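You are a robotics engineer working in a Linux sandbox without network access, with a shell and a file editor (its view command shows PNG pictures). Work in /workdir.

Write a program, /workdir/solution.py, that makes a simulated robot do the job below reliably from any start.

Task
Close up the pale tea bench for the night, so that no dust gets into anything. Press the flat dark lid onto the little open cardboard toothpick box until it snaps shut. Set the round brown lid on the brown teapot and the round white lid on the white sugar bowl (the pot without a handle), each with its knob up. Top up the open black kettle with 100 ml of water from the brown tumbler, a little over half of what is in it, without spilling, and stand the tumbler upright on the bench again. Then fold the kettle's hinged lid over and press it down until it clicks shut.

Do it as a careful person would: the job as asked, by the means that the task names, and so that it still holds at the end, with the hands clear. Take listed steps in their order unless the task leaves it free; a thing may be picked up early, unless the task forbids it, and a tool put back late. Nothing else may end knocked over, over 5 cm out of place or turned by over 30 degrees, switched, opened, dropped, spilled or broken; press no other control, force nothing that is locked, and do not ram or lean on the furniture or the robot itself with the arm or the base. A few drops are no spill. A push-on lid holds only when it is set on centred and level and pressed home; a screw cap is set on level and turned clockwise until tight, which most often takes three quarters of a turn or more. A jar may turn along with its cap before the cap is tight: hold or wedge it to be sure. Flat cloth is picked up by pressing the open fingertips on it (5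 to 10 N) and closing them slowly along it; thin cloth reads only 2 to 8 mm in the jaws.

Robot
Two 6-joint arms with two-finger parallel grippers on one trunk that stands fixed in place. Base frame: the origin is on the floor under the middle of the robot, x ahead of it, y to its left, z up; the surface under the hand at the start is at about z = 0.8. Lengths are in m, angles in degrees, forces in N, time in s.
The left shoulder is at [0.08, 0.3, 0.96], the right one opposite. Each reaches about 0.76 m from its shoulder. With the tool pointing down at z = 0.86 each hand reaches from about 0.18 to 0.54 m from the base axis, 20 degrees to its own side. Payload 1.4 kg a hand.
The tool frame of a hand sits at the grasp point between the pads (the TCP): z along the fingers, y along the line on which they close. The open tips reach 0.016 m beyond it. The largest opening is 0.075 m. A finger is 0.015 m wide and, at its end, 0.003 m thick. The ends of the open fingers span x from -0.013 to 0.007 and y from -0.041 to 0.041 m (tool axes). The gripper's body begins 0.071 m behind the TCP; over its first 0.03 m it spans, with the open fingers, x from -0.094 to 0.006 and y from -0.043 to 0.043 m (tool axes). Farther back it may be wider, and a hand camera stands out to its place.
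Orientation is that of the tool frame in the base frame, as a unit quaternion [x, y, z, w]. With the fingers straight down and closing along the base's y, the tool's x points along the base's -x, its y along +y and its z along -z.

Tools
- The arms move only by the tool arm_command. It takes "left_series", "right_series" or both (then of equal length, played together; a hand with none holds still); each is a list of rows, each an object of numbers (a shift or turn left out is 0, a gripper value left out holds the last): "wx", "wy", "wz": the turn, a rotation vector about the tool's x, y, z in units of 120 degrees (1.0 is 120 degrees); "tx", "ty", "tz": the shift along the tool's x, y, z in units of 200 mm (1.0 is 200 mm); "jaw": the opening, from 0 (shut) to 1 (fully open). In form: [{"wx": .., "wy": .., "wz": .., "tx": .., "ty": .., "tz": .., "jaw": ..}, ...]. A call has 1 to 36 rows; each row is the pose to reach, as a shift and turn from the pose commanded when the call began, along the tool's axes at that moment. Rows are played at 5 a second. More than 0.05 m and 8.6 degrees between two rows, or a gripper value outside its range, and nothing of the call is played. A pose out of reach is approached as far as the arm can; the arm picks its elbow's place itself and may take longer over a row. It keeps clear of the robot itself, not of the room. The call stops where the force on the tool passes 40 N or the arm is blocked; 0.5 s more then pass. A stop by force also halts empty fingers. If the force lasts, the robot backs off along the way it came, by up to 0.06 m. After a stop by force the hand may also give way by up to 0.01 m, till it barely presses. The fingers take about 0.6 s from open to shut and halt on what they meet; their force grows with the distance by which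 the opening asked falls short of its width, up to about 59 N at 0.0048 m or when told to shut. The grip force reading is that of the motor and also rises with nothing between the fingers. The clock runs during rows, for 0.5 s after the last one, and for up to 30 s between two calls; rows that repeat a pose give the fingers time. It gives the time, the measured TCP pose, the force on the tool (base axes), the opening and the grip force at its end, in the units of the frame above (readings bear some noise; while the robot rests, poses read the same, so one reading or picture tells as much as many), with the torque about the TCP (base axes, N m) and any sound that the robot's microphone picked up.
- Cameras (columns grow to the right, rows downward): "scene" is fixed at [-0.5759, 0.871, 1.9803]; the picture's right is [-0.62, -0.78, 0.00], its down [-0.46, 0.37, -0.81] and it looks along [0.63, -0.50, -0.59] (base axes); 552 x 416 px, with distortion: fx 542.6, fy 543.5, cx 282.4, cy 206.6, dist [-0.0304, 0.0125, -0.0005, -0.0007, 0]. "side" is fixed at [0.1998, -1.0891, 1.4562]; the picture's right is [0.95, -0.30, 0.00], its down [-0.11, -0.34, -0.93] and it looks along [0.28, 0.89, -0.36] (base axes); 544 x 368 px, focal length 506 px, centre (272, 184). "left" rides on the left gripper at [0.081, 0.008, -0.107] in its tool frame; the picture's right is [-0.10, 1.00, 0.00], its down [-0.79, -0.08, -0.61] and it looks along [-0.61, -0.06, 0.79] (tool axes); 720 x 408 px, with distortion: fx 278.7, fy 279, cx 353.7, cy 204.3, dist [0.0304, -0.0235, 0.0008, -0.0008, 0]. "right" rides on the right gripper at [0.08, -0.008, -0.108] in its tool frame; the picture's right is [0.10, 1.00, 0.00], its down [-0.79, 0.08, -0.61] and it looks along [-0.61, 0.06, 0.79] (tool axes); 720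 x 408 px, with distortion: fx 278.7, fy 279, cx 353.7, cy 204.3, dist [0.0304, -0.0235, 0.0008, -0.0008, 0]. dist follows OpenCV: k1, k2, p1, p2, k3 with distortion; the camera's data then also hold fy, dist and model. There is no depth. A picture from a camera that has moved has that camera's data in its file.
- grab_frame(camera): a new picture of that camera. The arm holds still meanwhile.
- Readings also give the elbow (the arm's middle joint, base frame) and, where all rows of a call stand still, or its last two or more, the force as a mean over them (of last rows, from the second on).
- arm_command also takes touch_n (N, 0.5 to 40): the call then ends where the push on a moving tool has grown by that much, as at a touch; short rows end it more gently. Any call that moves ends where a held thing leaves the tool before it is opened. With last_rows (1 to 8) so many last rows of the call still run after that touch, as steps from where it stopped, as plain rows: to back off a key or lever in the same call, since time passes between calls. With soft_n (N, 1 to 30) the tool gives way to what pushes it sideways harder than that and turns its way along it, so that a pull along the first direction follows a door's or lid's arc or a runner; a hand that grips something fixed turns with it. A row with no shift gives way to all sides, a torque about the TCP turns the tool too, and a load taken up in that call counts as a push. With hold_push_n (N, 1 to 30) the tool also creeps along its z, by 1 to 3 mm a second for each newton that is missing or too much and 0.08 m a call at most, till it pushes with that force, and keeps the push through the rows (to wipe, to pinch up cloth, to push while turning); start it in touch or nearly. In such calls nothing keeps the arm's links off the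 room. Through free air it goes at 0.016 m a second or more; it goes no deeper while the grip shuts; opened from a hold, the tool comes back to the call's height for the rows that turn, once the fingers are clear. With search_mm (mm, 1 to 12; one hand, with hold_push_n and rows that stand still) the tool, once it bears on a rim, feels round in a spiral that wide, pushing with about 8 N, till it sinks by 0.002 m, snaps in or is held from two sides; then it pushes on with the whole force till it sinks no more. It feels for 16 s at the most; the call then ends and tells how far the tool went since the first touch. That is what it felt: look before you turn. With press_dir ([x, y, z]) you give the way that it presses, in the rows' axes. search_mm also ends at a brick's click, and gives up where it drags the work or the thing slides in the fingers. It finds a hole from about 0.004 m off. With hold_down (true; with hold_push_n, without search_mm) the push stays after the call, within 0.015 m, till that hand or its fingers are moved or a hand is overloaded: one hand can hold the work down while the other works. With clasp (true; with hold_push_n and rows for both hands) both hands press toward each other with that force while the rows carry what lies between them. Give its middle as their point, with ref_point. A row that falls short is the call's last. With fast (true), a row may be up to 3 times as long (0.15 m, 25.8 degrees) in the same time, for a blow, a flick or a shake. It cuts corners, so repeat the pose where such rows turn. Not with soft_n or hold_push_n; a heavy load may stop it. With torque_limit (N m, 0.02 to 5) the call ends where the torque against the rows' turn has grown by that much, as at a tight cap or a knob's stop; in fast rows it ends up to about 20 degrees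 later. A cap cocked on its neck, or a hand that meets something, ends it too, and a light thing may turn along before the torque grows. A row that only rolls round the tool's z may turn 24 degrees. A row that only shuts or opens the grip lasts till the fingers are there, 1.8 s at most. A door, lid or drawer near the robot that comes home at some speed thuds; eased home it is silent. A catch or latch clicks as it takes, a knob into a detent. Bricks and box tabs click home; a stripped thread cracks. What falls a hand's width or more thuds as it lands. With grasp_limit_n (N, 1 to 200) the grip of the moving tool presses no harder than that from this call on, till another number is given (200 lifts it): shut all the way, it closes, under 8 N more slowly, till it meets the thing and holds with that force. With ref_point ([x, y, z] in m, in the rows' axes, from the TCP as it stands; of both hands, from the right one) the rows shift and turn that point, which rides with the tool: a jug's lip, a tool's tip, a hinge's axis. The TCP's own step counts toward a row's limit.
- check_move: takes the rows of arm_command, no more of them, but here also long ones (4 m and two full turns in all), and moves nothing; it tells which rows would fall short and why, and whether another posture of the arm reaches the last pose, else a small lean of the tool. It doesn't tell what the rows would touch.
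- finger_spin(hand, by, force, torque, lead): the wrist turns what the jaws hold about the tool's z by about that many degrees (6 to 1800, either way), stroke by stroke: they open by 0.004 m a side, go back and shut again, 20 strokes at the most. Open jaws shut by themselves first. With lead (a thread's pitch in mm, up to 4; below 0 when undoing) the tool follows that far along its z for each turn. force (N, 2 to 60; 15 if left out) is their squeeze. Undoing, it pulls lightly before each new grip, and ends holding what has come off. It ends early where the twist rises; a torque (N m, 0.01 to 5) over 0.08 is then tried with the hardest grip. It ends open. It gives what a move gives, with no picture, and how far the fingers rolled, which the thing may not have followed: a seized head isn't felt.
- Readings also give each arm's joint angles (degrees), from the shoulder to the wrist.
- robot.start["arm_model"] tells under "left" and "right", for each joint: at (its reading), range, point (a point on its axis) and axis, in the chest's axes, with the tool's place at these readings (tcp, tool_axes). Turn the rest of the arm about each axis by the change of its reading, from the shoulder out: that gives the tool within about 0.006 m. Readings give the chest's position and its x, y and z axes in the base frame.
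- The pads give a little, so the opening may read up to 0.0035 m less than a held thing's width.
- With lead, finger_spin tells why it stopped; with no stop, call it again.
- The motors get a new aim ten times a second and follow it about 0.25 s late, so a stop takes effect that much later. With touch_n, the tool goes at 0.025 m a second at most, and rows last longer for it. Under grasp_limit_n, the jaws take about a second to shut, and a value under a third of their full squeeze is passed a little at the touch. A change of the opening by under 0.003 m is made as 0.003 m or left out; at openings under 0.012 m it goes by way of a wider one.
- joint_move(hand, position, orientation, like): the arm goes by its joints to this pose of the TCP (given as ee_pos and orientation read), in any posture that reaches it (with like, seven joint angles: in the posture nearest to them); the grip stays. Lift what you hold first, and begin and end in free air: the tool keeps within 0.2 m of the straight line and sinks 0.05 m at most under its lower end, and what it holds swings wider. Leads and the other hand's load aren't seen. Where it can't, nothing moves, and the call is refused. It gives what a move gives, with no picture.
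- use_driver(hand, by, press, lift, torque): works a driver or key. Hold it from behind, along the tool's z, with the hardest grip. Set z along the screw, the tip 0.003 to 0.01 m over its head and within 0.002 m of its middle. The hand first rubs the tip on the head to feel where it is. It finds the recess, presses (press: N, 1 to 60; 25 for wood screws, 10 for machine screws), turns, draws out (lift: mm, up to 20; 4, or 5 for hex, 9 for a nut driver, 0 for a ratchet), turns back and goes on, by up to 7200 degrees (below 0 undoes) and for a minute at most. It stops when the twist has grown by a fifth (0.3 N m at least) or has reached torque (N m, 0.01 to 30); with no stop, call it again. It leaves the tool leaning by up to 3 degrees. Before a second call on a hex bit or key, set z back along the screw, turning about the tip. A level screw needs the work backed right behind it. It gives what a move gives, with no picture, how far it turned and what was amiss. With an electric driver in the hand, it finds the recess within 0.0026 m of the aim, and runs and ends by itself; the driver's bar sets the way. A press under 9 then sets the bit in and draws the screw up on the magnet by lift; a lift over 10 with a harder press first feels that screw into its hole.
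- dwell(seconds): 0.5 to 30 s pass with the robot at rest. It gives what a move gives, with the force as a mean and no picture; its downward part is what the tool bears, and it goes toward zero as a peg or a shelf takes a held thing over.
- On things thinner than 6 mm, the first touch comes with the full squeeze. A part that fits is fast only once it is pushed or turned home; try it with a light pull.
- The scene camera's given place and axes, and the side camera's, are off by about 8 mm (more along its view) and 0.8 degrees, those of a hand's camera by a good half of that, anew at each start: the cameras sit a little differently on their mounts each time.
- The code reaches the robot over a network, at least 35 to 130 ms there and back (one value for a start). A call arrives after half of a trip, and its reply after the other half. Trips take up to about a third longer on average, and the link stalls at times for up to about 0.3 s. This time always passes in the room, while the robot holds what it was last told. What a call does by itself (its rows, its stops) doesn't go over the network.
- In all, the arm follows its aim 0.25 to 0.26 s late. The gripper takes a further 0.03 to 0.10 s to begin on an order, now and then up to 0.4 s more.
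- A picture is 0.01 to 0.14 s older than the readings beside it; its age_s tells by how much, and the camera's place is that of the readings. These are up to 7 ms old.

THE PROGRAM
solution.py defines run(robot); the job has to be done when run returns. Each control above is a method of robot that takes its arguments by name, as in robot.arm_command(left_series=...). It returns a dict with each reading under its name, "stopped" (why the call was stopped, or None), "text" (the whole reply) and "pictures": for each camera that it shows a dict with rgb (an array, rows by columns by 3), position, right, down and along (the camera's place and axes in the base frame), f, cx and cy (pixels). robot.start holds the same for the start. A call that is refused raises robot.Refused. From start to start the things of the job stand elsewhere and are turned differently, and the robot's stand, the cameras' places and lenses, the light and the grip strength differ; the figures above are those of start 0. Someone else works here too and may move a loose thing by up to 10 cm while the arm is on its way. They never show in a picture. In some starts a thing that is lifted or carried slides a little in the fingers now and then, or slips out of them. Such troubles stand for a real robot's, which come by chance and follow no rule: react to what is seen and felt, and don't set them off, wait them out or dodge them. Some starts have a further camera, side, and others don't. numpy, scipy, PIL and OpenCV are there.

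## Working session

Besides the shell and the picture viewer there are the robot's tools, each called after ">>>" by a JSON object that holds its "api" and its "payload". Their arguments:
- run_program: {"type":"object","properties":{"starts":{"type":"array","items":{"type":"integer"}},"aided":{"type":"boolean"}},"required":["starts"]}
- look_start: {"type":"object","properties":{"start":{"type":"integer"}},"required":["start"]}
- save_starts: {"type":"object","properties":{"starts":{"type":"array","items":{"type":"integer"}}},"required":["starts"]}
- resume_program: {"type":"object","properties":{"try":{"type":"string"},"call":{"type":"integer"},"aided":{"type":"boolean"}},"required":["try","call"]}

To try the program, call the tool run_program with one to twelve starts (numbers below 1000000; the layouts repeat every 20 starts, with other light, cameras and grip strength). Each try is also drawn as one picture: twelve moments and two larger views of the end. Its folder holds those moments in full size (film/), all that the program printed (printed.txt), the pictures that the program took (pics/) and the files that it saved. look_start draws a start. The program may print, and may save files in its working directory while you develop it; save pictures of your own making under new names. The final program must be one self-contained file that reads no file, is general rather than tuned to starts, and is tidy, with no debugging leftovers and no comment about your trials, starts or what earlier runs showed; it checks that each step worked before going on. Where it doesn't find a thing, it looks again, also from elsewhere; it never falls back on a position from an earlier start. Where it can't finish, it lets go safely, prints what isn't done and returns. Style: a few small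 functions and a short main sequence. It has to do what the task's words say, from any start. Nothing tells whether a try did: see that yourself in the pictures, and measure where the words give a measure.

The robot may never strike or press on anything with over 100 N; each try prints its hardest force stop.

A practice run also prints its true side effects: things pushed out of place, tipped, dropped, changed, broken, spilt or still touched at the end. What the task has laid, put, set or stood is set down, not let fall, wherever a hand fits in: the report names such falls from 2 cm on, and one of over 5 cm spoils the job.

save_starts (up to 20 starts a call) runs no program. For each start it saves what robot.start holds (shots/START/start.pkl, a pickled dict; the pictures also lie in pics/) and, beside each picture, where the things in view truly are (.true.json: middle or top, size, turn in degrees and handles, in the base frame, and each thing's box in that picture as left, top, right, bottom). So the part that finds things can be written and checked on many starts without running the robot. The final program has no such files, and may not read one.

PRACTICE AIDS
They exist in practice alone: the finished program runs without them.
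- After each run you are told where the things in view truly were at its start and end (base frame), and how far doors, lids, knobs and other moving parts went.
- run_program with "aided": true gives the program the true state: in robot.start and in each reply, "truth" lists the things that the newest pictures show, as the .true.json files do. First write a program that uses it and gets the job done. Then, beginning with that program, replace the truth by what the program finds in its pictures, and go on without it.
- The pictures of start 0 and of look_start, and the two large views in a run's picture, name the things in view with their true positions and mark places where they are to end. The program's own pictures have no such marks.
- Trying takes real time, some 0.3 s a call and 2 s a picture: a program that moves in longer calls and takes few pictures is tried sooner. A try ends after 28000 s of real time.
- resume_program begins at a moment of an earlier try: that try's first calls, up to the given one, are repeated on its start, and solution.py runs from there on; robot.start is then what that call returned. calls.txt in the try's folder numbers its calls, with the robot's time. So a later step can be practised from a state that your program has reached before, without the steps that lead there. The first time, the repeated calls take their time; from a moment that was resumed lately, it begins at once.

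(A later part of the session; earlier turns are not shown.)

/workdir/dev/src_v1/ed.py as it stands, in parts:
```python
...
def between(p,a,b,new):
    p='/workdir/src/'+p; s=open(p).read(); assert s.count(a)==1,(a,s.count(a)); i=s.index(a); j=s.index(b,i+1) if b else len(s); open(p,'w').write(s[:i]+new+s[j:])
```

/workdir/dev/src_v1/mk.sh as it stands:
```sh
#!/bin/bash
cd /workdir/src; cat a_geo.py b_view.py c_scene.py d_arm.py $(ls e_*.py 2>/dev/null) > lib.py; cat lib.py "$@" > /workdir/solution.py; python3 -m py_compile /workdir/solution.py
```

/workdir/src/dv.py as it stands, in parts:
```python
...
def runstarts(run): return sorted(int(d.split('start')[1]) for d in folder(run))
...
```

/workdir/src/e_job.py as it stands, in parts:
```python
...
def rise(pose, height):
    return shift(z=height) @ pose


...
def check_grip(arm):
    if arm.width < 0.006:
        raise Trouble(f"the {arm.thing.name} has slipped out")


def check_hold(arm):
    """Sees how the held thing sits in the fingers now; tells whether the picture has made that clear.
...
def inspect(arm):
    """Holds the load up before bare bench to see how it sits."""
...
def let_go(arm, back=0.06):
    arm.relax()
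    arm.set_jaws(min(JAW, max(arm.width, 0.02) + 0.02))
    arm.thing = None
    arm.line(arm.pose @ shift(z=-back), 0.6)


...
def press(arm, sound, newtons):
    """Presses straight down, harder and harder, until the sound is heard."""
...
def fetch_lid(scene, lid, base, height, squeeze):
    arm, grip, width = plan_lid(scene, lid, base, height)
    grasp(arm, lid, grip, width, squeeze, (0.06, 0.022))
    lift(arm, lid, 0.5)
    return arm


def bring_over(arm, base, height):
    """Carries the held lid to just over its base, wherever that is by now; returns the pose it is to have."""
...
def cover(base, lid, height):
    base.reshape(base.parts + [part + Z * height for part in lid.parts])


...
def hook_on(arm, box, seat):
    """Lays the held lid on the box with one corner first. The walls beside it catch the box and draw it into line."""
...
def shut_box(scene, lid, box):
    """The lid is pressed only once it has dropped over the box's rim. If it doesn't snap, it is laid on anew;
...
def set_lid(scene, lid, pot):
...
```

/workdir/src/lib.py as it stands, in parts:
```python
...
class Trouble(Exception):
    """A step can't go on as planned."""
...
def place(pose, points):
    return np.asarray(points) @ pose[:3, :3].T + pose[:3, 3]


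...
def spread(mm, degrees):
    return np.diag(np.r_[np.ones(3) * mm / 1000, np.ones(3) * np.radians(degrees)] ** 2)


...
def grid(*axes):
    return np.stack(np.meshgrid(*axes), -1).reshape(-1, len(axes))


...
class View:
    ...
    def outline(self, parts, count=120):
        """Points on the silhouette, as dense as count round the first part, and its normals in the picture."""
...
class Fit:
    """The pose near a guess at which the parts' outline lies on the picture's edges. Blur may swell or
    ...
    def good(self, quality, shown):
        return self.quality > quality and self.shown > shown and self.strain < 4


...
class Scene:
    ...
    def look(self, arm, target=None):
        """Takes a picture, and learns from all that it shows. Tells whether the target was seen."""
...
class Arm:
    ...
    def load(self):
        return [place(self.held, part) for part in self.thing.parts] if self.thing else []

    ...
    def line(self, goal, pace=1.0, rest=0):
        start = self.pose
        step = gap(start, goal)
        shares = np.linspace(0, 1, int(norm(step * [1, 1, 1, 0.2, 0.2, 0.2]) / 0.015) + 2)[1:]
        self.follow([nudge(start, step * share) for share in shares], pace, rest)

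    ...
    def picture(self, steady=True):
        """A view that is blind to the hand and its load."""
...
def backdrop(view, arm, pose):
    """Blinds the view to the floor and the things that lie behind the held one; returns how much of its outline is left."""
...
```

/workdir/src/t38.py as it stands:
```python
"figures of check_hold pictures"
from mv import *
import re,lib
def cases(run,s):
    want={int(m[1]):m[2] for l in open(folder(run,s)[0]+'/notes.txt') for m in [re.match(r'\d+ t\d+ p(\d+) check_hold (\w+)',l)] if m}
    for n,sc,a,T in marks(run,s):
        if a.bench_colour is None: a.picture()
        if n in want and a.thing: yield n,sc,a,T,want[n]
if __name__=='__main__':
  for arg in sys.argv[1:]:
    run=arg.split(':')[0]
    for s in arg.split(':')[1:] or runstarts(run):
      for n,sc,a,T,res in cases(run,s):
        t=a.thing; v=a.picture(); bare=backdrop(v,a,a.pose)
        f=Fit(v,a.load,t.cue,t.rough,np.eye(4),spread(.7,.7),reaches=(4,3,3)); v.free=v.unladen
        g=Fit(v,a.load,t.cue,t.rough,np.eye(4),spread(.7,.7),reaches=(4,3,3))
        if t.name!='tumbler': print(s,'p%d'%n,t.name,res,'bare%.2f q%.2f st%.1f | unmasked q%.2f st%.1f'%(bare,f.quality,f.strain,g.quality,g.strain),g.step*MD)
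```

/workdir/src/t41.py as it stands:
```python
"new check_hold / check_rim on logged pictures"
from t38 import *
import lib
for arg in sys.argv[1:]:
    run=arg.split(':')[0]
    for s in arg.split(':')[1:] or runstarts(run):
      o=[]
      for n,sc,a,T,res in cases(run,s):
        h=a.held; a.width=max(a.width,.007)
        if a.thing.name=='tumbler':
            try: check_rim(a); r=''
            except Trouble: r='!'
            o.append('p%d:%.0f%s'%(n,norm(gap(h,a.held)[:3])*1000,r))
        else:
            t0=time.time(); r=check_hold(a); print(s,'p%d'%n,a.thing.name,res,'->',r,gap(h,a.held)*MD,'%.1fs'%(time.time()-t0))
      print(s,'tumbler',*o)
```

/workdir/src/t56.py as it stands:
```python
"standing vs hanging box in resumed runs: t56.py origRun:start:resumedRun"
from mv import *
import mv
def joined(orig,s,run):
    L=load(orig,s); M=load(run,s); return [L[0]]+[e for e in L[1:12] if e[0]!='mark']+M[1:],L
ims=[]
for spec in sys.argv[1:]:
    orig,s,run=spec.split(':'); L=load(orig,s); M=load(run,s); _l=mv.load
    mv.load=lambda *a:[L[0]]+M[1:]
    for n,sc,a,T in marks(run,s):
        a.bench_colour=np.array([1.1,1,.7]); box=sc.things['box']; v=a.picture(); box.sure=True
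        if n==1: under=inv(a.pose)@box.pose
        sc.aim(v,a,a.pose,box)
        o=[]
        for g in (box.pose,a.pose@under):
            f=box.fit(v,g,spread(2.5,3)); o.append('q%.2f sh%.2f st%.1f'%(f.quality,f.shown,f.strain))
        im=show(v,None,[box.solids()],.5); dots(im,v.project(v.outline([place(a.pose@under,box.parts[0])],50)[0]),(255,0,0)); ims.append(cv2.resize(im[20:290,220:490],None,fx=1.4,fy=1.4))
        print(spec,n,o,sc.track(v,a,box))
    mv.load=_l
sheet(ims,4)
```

```bash
cd /workdir/src; export OMP_NUM_THREADS=1; cat > t57.py <<'EOF'
"box lid: silhouette and top-face qualities per hypothesis"
from t38 import *
for arg in sys.argv[1:]:
    run=arg.split(':')[0]
    for s in arg.split(':')[1:] or runstarts(run):
      try:
        for n,sc,a,T,res in cases(run,s):
            if a.thing.name!='box lid': break
            view,thing=a.picture(),a.thing; bare=backdrop(view,a,a.pose)
            top=[place(a.held,thing.parts[0][thing.parts[0][:,2]>0])]
            G=[[Fit(view,a.load,thing.cue,thing.rough,np.eye(4),spread(.7,.7),reaches=(4,3,3))]]
            for degrees,pitches in((1,[0]),(8,[0,-.2,.2])):
                prior=np.diag(np.r_[0.004,0.001,0.004,np.radians([1.5,degrees,1.5])]**2)
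                G.append([Fit(view,a.load,thing.cue,thing.rough,np.eye(4),prior,np.r_[x,0,z,0,p,0],(10,8,6,4,3,3)) for x,z,p in grid([0,-.006,.006],[0,-.006,.006],pitches)])
            o=[]
            for g in G:
                f=max(g,key=lambda f:f.quality-.02*f.strain)
                t=Fit(view,top,thing.cue,thing.rough,f.pose,spread(.2,.2),reaches=(3,))
                o.append('q%.2f t%.2f %s'%(f.quality,t.quality,(f.step*MD)[[0,2,4]]))
            print(run,s,'p%d'%n,'bare%.2f'%bare,' | '.join(o))
      except Exception as e: print(run,s,'ERR',repr(e))
EOF
(timeout 550 python3 t57.py 43 37 31:11 > /tmp/a.txt 2>&1 &  timeout 550 python3 t57.py 36 32 26:5 > /tmp/b.txt 2>&1; wait); cat /tmp/a.txt /tmp/b.txt
```

```text
43 31 p14 bare0.78 q0.71 t0.99 [ 0.1 -0.   0.1] | q0.73 t1.00 [ 0.6 -0.8  0.2] | q1.00 t0.55 [-5.  -1.9 12.3]
43 31 p21 bare0.81 q0.99 t0.70 [-0.1 -0.   0.1] | q1.00 t0.71 [-0.1  0.   0.2] | q1.00 t0.74 [ 0.1 -0.5  0.7]
43 31 p25 bare0.73 q1.00 t0.78 [-0.  -0.   0.1] | q1.00 t0.79 [-0.  -0.   0.2] | q1.00 t0.80 [ 0.2 -0.5  0.6]
43 31 p28 bare0.81 q0.99 t0.74 [-0.  -0.   0.1] | q0.99 t0.74 [ 0.1 -0.2  0.2] | q0.98 t0.74 [ 0.  -0.1  0.4]
43 31 p51 bare0.70 q0.98 t0.25 [-0.  -0.   0.1] | q0.98 t0.24 [-0.  -0.   0.2] | q0.98 t0.25 [-0.1 -0.   0.5]
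43 32 p13 bare0.86 q0.99 t0.50 [-0.6 -0.3  0.3] | q1.00 t0.49 [-0.7 -0.3  0.4] | q1.00 t0.49 [-0.6 -0.4  0.6]
43 33 p13 bare0.81 q0.99 t0.45 [-0.4 -0.5  0.2] | q1.00 t0.45 [ 0.2 -1.7  0.4] | q1.00 t0.45 [ 0.3 -1.8  0.6]
43 34 p13 bare0.33 q0.92 t0.95 [-1.1 -0.4 -0.3] | q0.93 t0.96 [-1.9  0.5 -0.2] | q0.93 t0.96 [-1.9  0.8 -0.6]
43 34 p15 bare0.99 q1.00 t0.68 [-1.1 -0.5 -0.3] | q1.00 t0.67 [-1.4 -0.2 -0. ] | q1.00 t0.68 [-1.4 -0.2 -0. ]
43 34 p18 bare0.35 q1.00 t1.00 [-0.1 -0.   0.1] | q1.00 t1.00 [-0.4  0.4  0.1] | q1.00 t1.00 [-0.3  0.1  0.4]
43 35 p14 bare0.95 q1.00 t0.90 [-0.2 -0.1  0.1] | q1.00 t0.89 [-0.2 -0.1  0.2] | q1.00 t0.90 [-0.2 -0.1  0.4]
43 36 p15 bare0.30 q1.00 t0.99 [-0.7 -0.4 -0.1] | q1.00 t1.00 [-1.2 -0.1  0.1] | q1.00 t1.00 [-1.  -0.5  0.3]
43 36 p17 bare0.99 q0.99 t1.00 [-0.8 -0.7 -0. ] | q1.00 t1.00 [-0.5 -1.4  0.2] | q1.00 t1.00 [-0.6 -1.3  0.4]
43 36 p20 bare0.29 q1.00 t1.00 [-0.   0.   0.1] | q1.00 t1.00 [-0.3  0.4  0.1] | q1.00 t1.00 [-0.1 -0.   0.4]
43 36 p42 bare0.39 q0.99 t1.00 [ 0.  -0.1  0.2] | q1.00 t1.00 [ 0.3 -0.7  0.3] | q1.00 t1.00 [ 0.2 -0.6  0.6]
43 37 p14 bare0.84 q0.99 t0.98 [ 0.2 -0.  -0.2] | q1.00 t0.98 [ 0.5 -0.4 -0.2] | q1.00 t0.99 [ 0.4 -0.4 -0.2]
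43 38 p15 bare0.34 q1.00 t0.81 [-1.  -0.6 -0.1] | q1.00 t0.79 [-1.4 -0.2  0.1] | q1.00 t0.82 [-1.2 -0.6  0.4]
43 38 p17 bare0.99 q1.00 t0.77 [-1.  -0.6 -0.1] | q1.00 t0.77 [-1.2 -0.6  0. ] | q1.00 t0.77 [-1.2 -0.5  0.1]
43 38 p20 bare0.34 q1.00 t0.83 [-0.1  0.   0.1] | q1.00 t0.81 [-0.4  0.5  0.1] | q1.00 t0.80 [-0.1 -0.   0.5]
37 23 p13 bare0.98 q1.00 t1.00 [-1.  -0.7  0. ] | q1.00 t1.00 [-1.1 -0.9  0.4] | q1.00 t1.00 [-1.2 -0.8  0.8]
37 24 p13 bare0.61 q1.00 t0.98 [-0.   0.1  0.1] | q1.00 t0.98 [-0.3  0.5  0.1] | q1.00 t0.98 [-0.3  0.4  0.3]
37 24 p16 bare0.76 q0.97 t0.98 [-0.  -0.1  0.2] | q0.97 t0.98 [ 0.1 -0.2  0.3] | q0.97 t0.98 [-0.1 -0.1  0.5]
37 24 p19 bare0.76 q1.00 t0.99 [ 0.  -0.1  0.2] | q1.00 t0.99 [ 0.1 -0.3  0.2] | q1.00 t0.99 [ 0.  -0.1  0.4]
37 25 p13 bare0.75 q0.99 t1.00 [-0.  -0.2 -0. ] | q1.00 t1.00 [ 0.5 -1.4  0.1] | q1.00 t1.00 [ 0.6 -1.5  0.2]
37 26 p15 bare0.91 q0.99 t0.98 [-0.4 -0.3  0.1] | q1.00 t0.99 [-0.  -0.9  0.3] | q1.00 t0.99 [ 0.  -1.   0.4]
37 26 p18 bare0.93 q1.00 t0.99 [-0.  -0.1  0.1] | q1.00 t0.99 [ 0.3 -0.6  0.2] | q1.00 t1.00 [ 0.3 -0.7  0.3]
37 27 p14 bare0.86 q1.00 t0.99 [-0.2 -0.1 -0. ] | q1.00 t1.00 [-0.3  0.1 -0. ] | q1.00 t1.00 [-0.3  0.2 -0. ]
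37 28 p15 bare0.69 q1.00 t0.98 [ 0.3  0.1 -0. ] | q1.00 t0.98 [ 0.5 -0.2 -0. ] | q1.00 t0.98 [ 0.5 -0.2 -0.1]
37 29 p14 bare0.82 q0.94 t0.31 [-0.2 -0.1 -0. ] | q0.99 t0.35 [ 0.1 -0.7  0.3] | q1.00 t0.34 [ 0.  -0.7  0.7]
37 30 p13 bare0.80 q0.99 t0.97 [-0.7 -0.5  0.2] | q1.00 t0.98 [-0.5 -1.   0.4] | q1.00 t0.98 [-0.2 -1.6  0.8]
31 11 p10 bare0.79 q0.79 t0.94 [ 0.1  0.1 -0. ] | q0.80 t0.94 [0.1 0.1 0. ] | q0.97 t0.56 [-5.  -1.4 12.6]
31 11 p12 bare0.71 q0.17 t0.46 [0.3 0.1 0.1] | q0.82 t0.01 [-5.1 -3.   0. ] | q0.99 t0.25 [-4.6 -2.1 10.4]
36 0 p15 bare0.37 q1.00 t1.00 [-0.2 -0.1 -0.1] | q1.00 t1.00 [-0.2 -0.2 -0. ] | q1.00 t1.00 [-0.2 -0.1 -0.1]
36 0 p17 bare0.99 q1.00 t1.00 [-0.1 -0.3  0.1] | q1.00 t1.00 [ 0.2 -1.   0.1] | q1.00 t1.00 [ 0.2 -0.9  0.2]
36 0 p20 bare0.37 q1.00 t1.00 [ 0. -0. -0.] | q1.00 t1.00 [ 0.1 -0.1 -0. ] | q1.00 t1.00 [ 0.  -0.  -0.1]
36 2 p13 bare0.89 q0.93 t0.98 [-0.9 -0.6 -0.1] | q0.96 t0.99 [-0.6 -1.3  0.3] | q0.99 t0.99 [ 0.1 -2.7  1.5]
36 12 p13 bare0.83 q0.99 t0.47 [-0.4 -0.3  0.4] | q1.00 t0.47 [-0.2 -0.7  0.6] | q1.00 t0.47 [-0.2 -0.9  0.8]
36 17 p13 bare0.83 q0.61 t0.70 [-0.  -0.1  0.1] | q1.00 t0.98 [ 0.2 -0.3 -0.2] | q1.00 t0.98 [ 0.2 -0.3 -0.2]
36 18 p13 bare0.35 q1.00 t1.00 [0.1 0.1 0.1] | q1.00 t1.00 [-0.1  0.3  0.1] | q1.00 t1.00 [0.  0.  0.2]
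36 18 p15 bare0.99 q0.99 t0.81 [ 0.1 -0.1  0.2] | q1.00 t0.81 [ 0.6 -0.9  0.2] | q1.00 t0.82 [ 0.6 -0.9  0.5]
36 18 p18 bare0.34 q1.00 t1.00 [-0.  0.  0.] | q1.00 t1.00 [-0.1  0.1  0. ] | q1.00 t1.00 [-0.  -0.   0.1]
36 19 p13 bare0.81 q0.88 t0.96 [-0.9 -0.6 -0.2] | q0.91 t0.98 [-0.9 -0.9  0.1] | q0.98 t0.55 [-6.7 -2.3 12.3]
32 8 p16 bare0.54 q0.99 t0.99 [-0.  -0.2  0.1] | q1.00 t0.99 [ 0.4 -1.1  0. ] | q1.00 t0.97 [ 0.3 -0.7  1. ]
32 11 p14 bare0.80 q0.87 t0.97 [-0.5 -0.3 -0.1] | q0.88 t0.98 [-0.5 -0.4  0.1] | q1.00 t0.59 [-6.1 -2.6 12.7]
32 13 p14 bare0.86 q1.00 t0.51 [0.5 0.2 0.4] | q1.00 t0.51 [0.5 0.2 0.5] | q1.00 t0.50 [0.6 0.1 0.6]
32 15 p14 bare0.97 q0.98 t0.85 [-0.1 -0.2  0.1] | q1.00 t0.85 [ 0.2 -0.6  0.2] | q1.00 t0.84 [ 0.1 -0.6  0.6]
32 16 p13 bare0.31 q0.86 t1.00 [-0.3 -0.2 -0. ] | q0.98 t1.00 [ 0.2 -1.   0.3] | q0.99 t1.00 [ 0.5 -1.9  1.1]
32 16 p15 bare0.99 q0.96 t0.99 [-0.4 -0.1 -0.1] | q0.99 t1.00 [-0.1 -0.7  0.1] | q1.00 t1.00 [-0.1 -0.7  0.2]
32 16 p18 bare0.33 q0.99 t1.00 [ 0.  -0.   0.1] | q1.00 t1.00 [ 0.2 -0.3  0.1] | q1.00 t1.00 [ 0.4 -0.7  0.5]
26 5 p10 bare0.54 q0.99 t0.95 [ 0.1 -0.  -0.2] | q0.99 t0.95 [ 0.2 -0.2 -0.2] | q0.99 t0.95 [ 0.2 -0.  -0.4]
26 5 p12 bare0.24 q1.00 t1.00 [-0.1 -0.1 -0.1] | q1.00 t1.00 [-0.2 -0.2 -0. ] | q1.00 t1.00 [-0.1 -0.1 -0.3]
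26 5 p14 bare0.64 q0.92 t0.42 [-0.   0.   0.1] | q0.92 t0.42 [-0.2  0.3  0.1] | q0.99 t1.00 [ 4.2  1.4 -6.2]
26 5 p16 bare0.65 q0.93 t0.44 [-0.   0.   0.1] | q0.93 t0.45 [-0.2  0.2  0. ] | q0.98 t0.99 [ 4.2  1.4 -6.2]
26 5 p18 bare0.64 q0.13 t0.19 [ 0.1 -0.   0. ] | q0.96 t0.95 [1.3 2.7 1. ] | q0.98 t0.99 [2.5 0.2 2.7]
26 5 p20 bare0.27 q0.00 t0.00 [0. 0. 0.] | q1.00 t1.00 [2.7 2.3 0.1] | q1.00 t1.00 [1.1 0.9 3.5]
26 5 p22 bare0.65 q0.90 t0.47 [0.  0.  0.1] | q0.90 t0.46 [-0.1  0.2  0.1] | q1.00 t0.97 [ 4.   2.4 -6.8]
26 5 p24 bare0.63 q0.99 t0.98 [0.  0.  0.1] | q0.99 t0.98 [-0.1  0.2  0.1] | q0.99 t0.98 [-0.1  0.1  0.1]
26 5 p26 bare0.29 q1.00 t1.00 [-0.  0.  0.] | q1.00 t1.00 [-0.1  0.1  0. ] | q1.00 t1.00 [-0.1  0.1  0. ]
26 5 p28 bare0.63 q0.93 t0.29 [-0.   0.   0.1] | q0.93 t0.30 [-0.2  0.3  0.1] | q1.00 t0.97 [ 4.2  2.1 -6.7]
```

```bash
cd /workdir/src; export OMP_NUM_THREADS=1; ls -d ../runs/04[3-9]*; cat > /tmp/p.py <<'EOF'
from ed import *
between('e_job.py','def check_hold(arm):','def inspect(arm):','''def check_hold(arm):
    """Sees how the held thing sits in the fingers now; tells whether the picture has made that clear.
    The thing is taken to have slid, or even turned, only if that fits the picture much better."""
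    def merit(fit):
        """A flat lid's top has to fit as well, since its edge can pass for the outline."""
        tops = [arm.load[0][thing.parts[0][:, 2] > 0]] if thing.period else []
        qualities = [Fit(view, [top], thing.cue, thing.rough, fit.pose, spread(0.2, 0.2), reaches=(3,)).quality for top in tops]
        return np.mean([fit.quality] + qualities) - 0.02 * fit.strain

    check_grip(arm)
    view, thing = arm.picture(), arm.thing
    bare = backdrop(view, arm, arm.pose)
    fits = [(0, Fit(view, arm.load, thing.cue, thing.rough, np.eye(4), spread(0.7, 0.7), reaches=(4, 3, 3)))]
    for doubt, degrees, pitches in ((0.06, 1, [0]), (0.2, 8, [0, -0.2, 0.2])) if bare > 0.6 else ():
        prior = np.diag(np.r_[0.004, 0.001, 0.004, np.radians([1.5, degrees, 1.5])] ** 2)
        fits += [(doubt, Fit(view, arm.load, thing.cue, thing.rough, np.eye(4), prior, np.r_[x, 0, z, 0, pitch, 0], (10, 8, 6, 4, 3, 3)))
                 for x, z, pitch in grid([0, -0.006, 0.006], [0, -0.006, 0.006], pitches)]
    fit = max(fits, key=lambda entry: merit(entry[1]) - entry[0])[1]
    clear = bare > 0.45 and fit.good(0.7 if thing.period else 0.54, 0.2)
    if clear:
        arm.held = fit.pose @ arm.held
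    return clear


''')
between('e_job.py','def shut_box(scene, lid, box):','def set_lid(','''def shut_box(scene, lid, box):
    """The lid is pressed only once it has dropped over the box's rim. If it doesn't snap, it is laid on anew;
    but a box that is wedged in it and rises with it is set down and pressed again."""
    arm = fetch_lid(scene, lid, box, 0.013, 25)
    for attempt in range(6):
        dropped = hook_on(arm, box, bring_over(arm, box, 0.013)) < 0.005 + 0.0003 * attempt
        laid = arm.pose
        for newtons in (18, 24, 30):
            if dropped and press(arm, "snap", newtons):
                let_go(arm)
                return cover(box, lid, 0.013)
            arm.line(rise(laid, 0.02), 0.3)
            if scene.look(arm, box):
                break
            arm.line(laid, 0.3)
            dropped = True
        else:
            let_go(arm)
            lid.sure, lid.loose = False, True
            break
    raise Trouble("the box's lid doesn't snap on")


''')
EOF
PYTHONPATH=. python3 /tmp/p.py; ./mk.sh tap.py; sed -i 's/print(spec,n,o,sc.track(v,a,box))/print(spec,n,o,sc.look(a,box),box.pose[:2,3]*1000)/' t56.py; cat mv.py | head -30
```

```text
../runs/043_start31
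../runs/043_start32
../runs/043_start33
../runs/043_start34
../runs/043_start35
../runs/043_start36
../runs/043_start37
../runs/043_start38
../runs/044_start36
../runs/045_start24
../runs/046_start31
"mv.py run start i j k... : pictures with overlays of the marks (state before the picture is used) and after"
from dv import *
def marks(run,s):
    L=load(run,s); r=Fake(L[0][2]); sc=Scene(); arms={x:Arm(r,sc,x) for x in('left','right')}; T={t['name']:t for t in r.start.get('truth',[])}; n=0
    for name,kw,q in L[1:]:
        if name=='mark':
            sc.state=q['state'].copy(); sc.cov=q['cov'].astype(float)
            for a,qq,w in zip(sc.arms,q['q'],q['w']): a.q=qq; a.width=w; a.thing=None
            for a,l in zip(sc.arms,q.get('lash',[0,0])): a.lash=l
            a=arms[q['side']]; a.thing=q['thing'] and sc.things[q['thing']]; a.held=q['held']; a.mount=q.get('mount',a.mount)
            if q['lid']!=sc.lid_angle: sc.swing_lid(q['lid'])
            for k,(st,su,lo,np_) in q['flags'].items():
                t=sc.things[k]; t.stands,t.sure,t.loose=st,su,lo
                if np_>len(t.parts):
                    l,h={'box':('box lid',.013),'teapot':('teapot lid',.087),'sugar bowl':('sugar lid',.058)}[k]; cover(t,sc.things[l],h)
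            yield n,sc,a,T
        else:
            for t in q.get('truth',[]) or []: T[t['name']]=t
            if name=='grab_frame': r.frame=q; n+=1
def overlay(sc,a,g=.5,knob=False):
    v=a.picture(); im=show(v,sc,[t.detail.solids() for t in sc.standing() if t.detail],gamma=g)
    if a.thing: dots(im,v.project(v.outline([place(a.pose,p) for p in a.load],70)[0]),(255,0,0))
    return im
if __name__=='__main__':
    run,s=sys.argv[1:3]; want=list(map(int,sys.argv[3:])); ims=[]
    for n,sc,a,T in marks(run,s):
        if n in want:
            im=overlay(sc,a,knob=True); cv2.putText(im,str(n)+a.side[0],(5,20),0,.7,(255,255,0),2); ims.append(im)
        elif a.bench_colour is None: a.picture()
    sheet(ims,2)
```

```bash
cd /workdir/src; export OMP_NUM_THREADS=1; (timeout 550 python3 t56.py 43:36:44 37:24:45 43:31:46 > /tmp/a.txt 2>&1; timeout 400 python3 t41.py 43:31:32:33:34 >> /tmp/a.txt 2>&1 &  timeout 500 python3 t41.py 36 31:11 26:5 > /tmp/b.txt 2>&1; wait); cat /tmp/a.txt; grep "box lid" /tmp/b.txt
```

```text
43:36:44 1 ['q1.00 sh0.47 st0.9', 'q1.00 sh0.47 st0.9'] True [447.4 218.2]
43:36:44 2 ['q0.98 sh0.47 st1.8', 'q0.62 sh0.43 st1.0'] True [445.8 218.7]
43:36:44 3 ['q0.07 sh0.62 st0.8', 'q0.64 sh0.43 st0.9'] False [449.6 218.7]
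43:36:44 4 ['q0.06 sh0.71 st0.6', 'q0.65 sh0.43 st0.9'] False [449.6 218.7]
37:24:45 1 ['q0.98 sh0.47 st0.8', 'q0.98 sh0.47 st0.8'] True [448.1 219.3]
37:24:45 2 ['q0.93 sh0.47 st1.1', 'q0.94 sh0.48 st1.3'] True [445.8 219.6]
37:24:45 3 ['q0.99 sh0.68 st1.1', 'q0.56 sh0.42 st1.0'] True [446.1 219.4]
37:24:45 4 ['q0.99 sh0.69 st1.2', 'q0.54 sh0.43 st1.0'] True [446.  219.6]
43:31:46 1 ['q0.86 sh0.47 st1.0', 'q0.86 sh0.47 st1.0'] True [398.2  12.5]
43:31:46 2 ['q0.69 sh0.44 st1.3', 'q0.81 sh0.44 st0.5'] True [395.7  12.7]
43:31:46 3 ['q0.21 sh0.61 st1.2', 'q0.10 sh0.44 st1.1'] False [400.2  10.5]
43:31:46 4 ['q0.10 sh0.72 st0.7', 'q0.03 sh0.45 st0.1'] False [400.5  10.5]
31 p14 box lid True -> True [ 0.2 -0.1 -0.   0.1  0.1 -0.1] 0.2s
31 p21 box lid True -> True [-0.1 -0.1 -0.   0.1  0.1 -0.1] 0.2s
31 p25 box lid True -> True [ 0.  -0.1 -0.   0.1  0.1 -0. ] 0.2s
31 p28 box lid True -> True [ 0.  -0.1 -0.   0.1  0.1  0. ] 0.2s
31 p51 box lid True -> True [  1.8   0.2   2.1  -0.1 -11.7   0. ] 0.2s
31 p116 teapot lid True -> True [ 0.4  0.9  0.1 -0.3 -0.   0.2] 0.4s
31 p122 sugar lid True -> True [ 0.2  0.8  0.4 -0.7  0.2  0.4] 0.4s
31 tumbler p134:0
32 p13 box lid True -> True [-0.5 -1.2 -0.3  0.1  0.3 -0.5] 0.2s
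32 p18 teapot lid True -> True [ 0.3  0.8  0.2 -0.4  0.   0.1] 0.3s
32 p25 sugar lid True -> True [-0.8  2.8  0.  -0.6 -0.1  0.2] 0.4s
32 p29 sugar lid True -> True [ 3.2 -0.2 -3.3  0.3  6.6 -0.3] 0.3s
32 tumbler p41:0
33 p13 box lid True -> True [-0.4 -0.9 -0.5  0.2  0.2 -0.4] 0.2s
33 p18 teapot lid True -> True [ 1.3  1.5  0.5 -0.6 -0.4  0.4] 0.4s
33 p24 sugar lid True -> True [ 0.1  0.7 -0.2 -0.5  0.6  0.4] 0.4s
33 tumbler p37:0
34 p13 box lid False -> False [0. 0. 0. 0. 0. 0.] 0.0s
34 p15 box lid True -> True [-1.2  0.8 -0.5 -0.1 -0.3 -0.1] 0.2s
34 p18 box lid False -> False [0. 0. 0. 0. 0. 0.] 0.0s
34 p32 teapot lid True -> True [-0.  -0.5  0.2  0.2 -0.3 -0.1] 0.4s
34 p40 sugar lid True -> True [-0.2 -0.6  0.1  0.8  0.1 -0.5] 0.4s
34 tumbler p53:0
0 p15 box lid False -> False [0. 0. 0. 0. 0. 0.] 0.0s
0 p17 box lid True -> True [-0.1 -0.2 -0.3  0.   0.1 -0. ] 0.2s
0 p20 box lid False -> False [0. 0. 0. 0. 0. 0.] 0.0s
2 p13 box lid True -> True [-0.9  0.5 -0.6 -0.4 -0.1  0.5] 0.2s
12 p13 box lid True -> True [-0.3 -0.6 -0.3  0.1  0.4 -0.2] 0.3s
17 p13 box lid True -> True [ 0.2 -1.7 -0.3  0.1 -0.2 -0.9] 0.2s
18 p13 box lid False -> False [0. 0. 0. 0. 0. 0.] 0.0s
18 p15 box lid True -> True [ 0.2 -0.3 -0.1  0.1  0.2  0. ] 0.2s
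18 p18 box lid False -> False [0. 0. 0. 0. 0. 0.] 0.0s
19 p13 box lid True -> True [-1.   0.5 -0.5 -0.3 -0.2  0.2] 0.2s
11 p10 box lid True -> True [ 0.   0.7  0.1 -0.3 -0.   0.3] 0.2s
11 p12 box lid True -> False [0. 0. 0. 0. 0. 0.] 0.2s
5 p10 box lid False -> True [ 0.  -0.7  0.   0.2 -0.2 -0.3] 0.0s
5 p12 box lid True -> False [0. 0. 0. 0. 0. 0.] 0.0s
5 p14 box lid False -> True [ 2.5  0.5  1.3  0.1 -6.2  0.4] 0.2s
5 p16 box lid True -> True [ 2.5  0.5  1.2  0.1 -6.2  0.2] 0.2s
5 p18 box lid False -> True [1.5 0.6 2.7 0.6 1.  0.7] 0.2s
5 p20 box lid True -> False [0. 0. 0. 0. 0. 0.] 0.0s
5 p22 box lid True -> True [ 2.3  0.4  2.3  0.2 -6.8  0.4] 0.2s
5 p24 box lid False -> True [ 0.   0.1  0.   0.   0.1 -0. ] 0.2s
5 p26 box lid True -> False [0. 0. 0. 0. 0. 0.] 0.0s
5 p28 box lid False -> True [ 5.5 -0.1  1.7  0.  -0.3 -0. ] 0.2s
```

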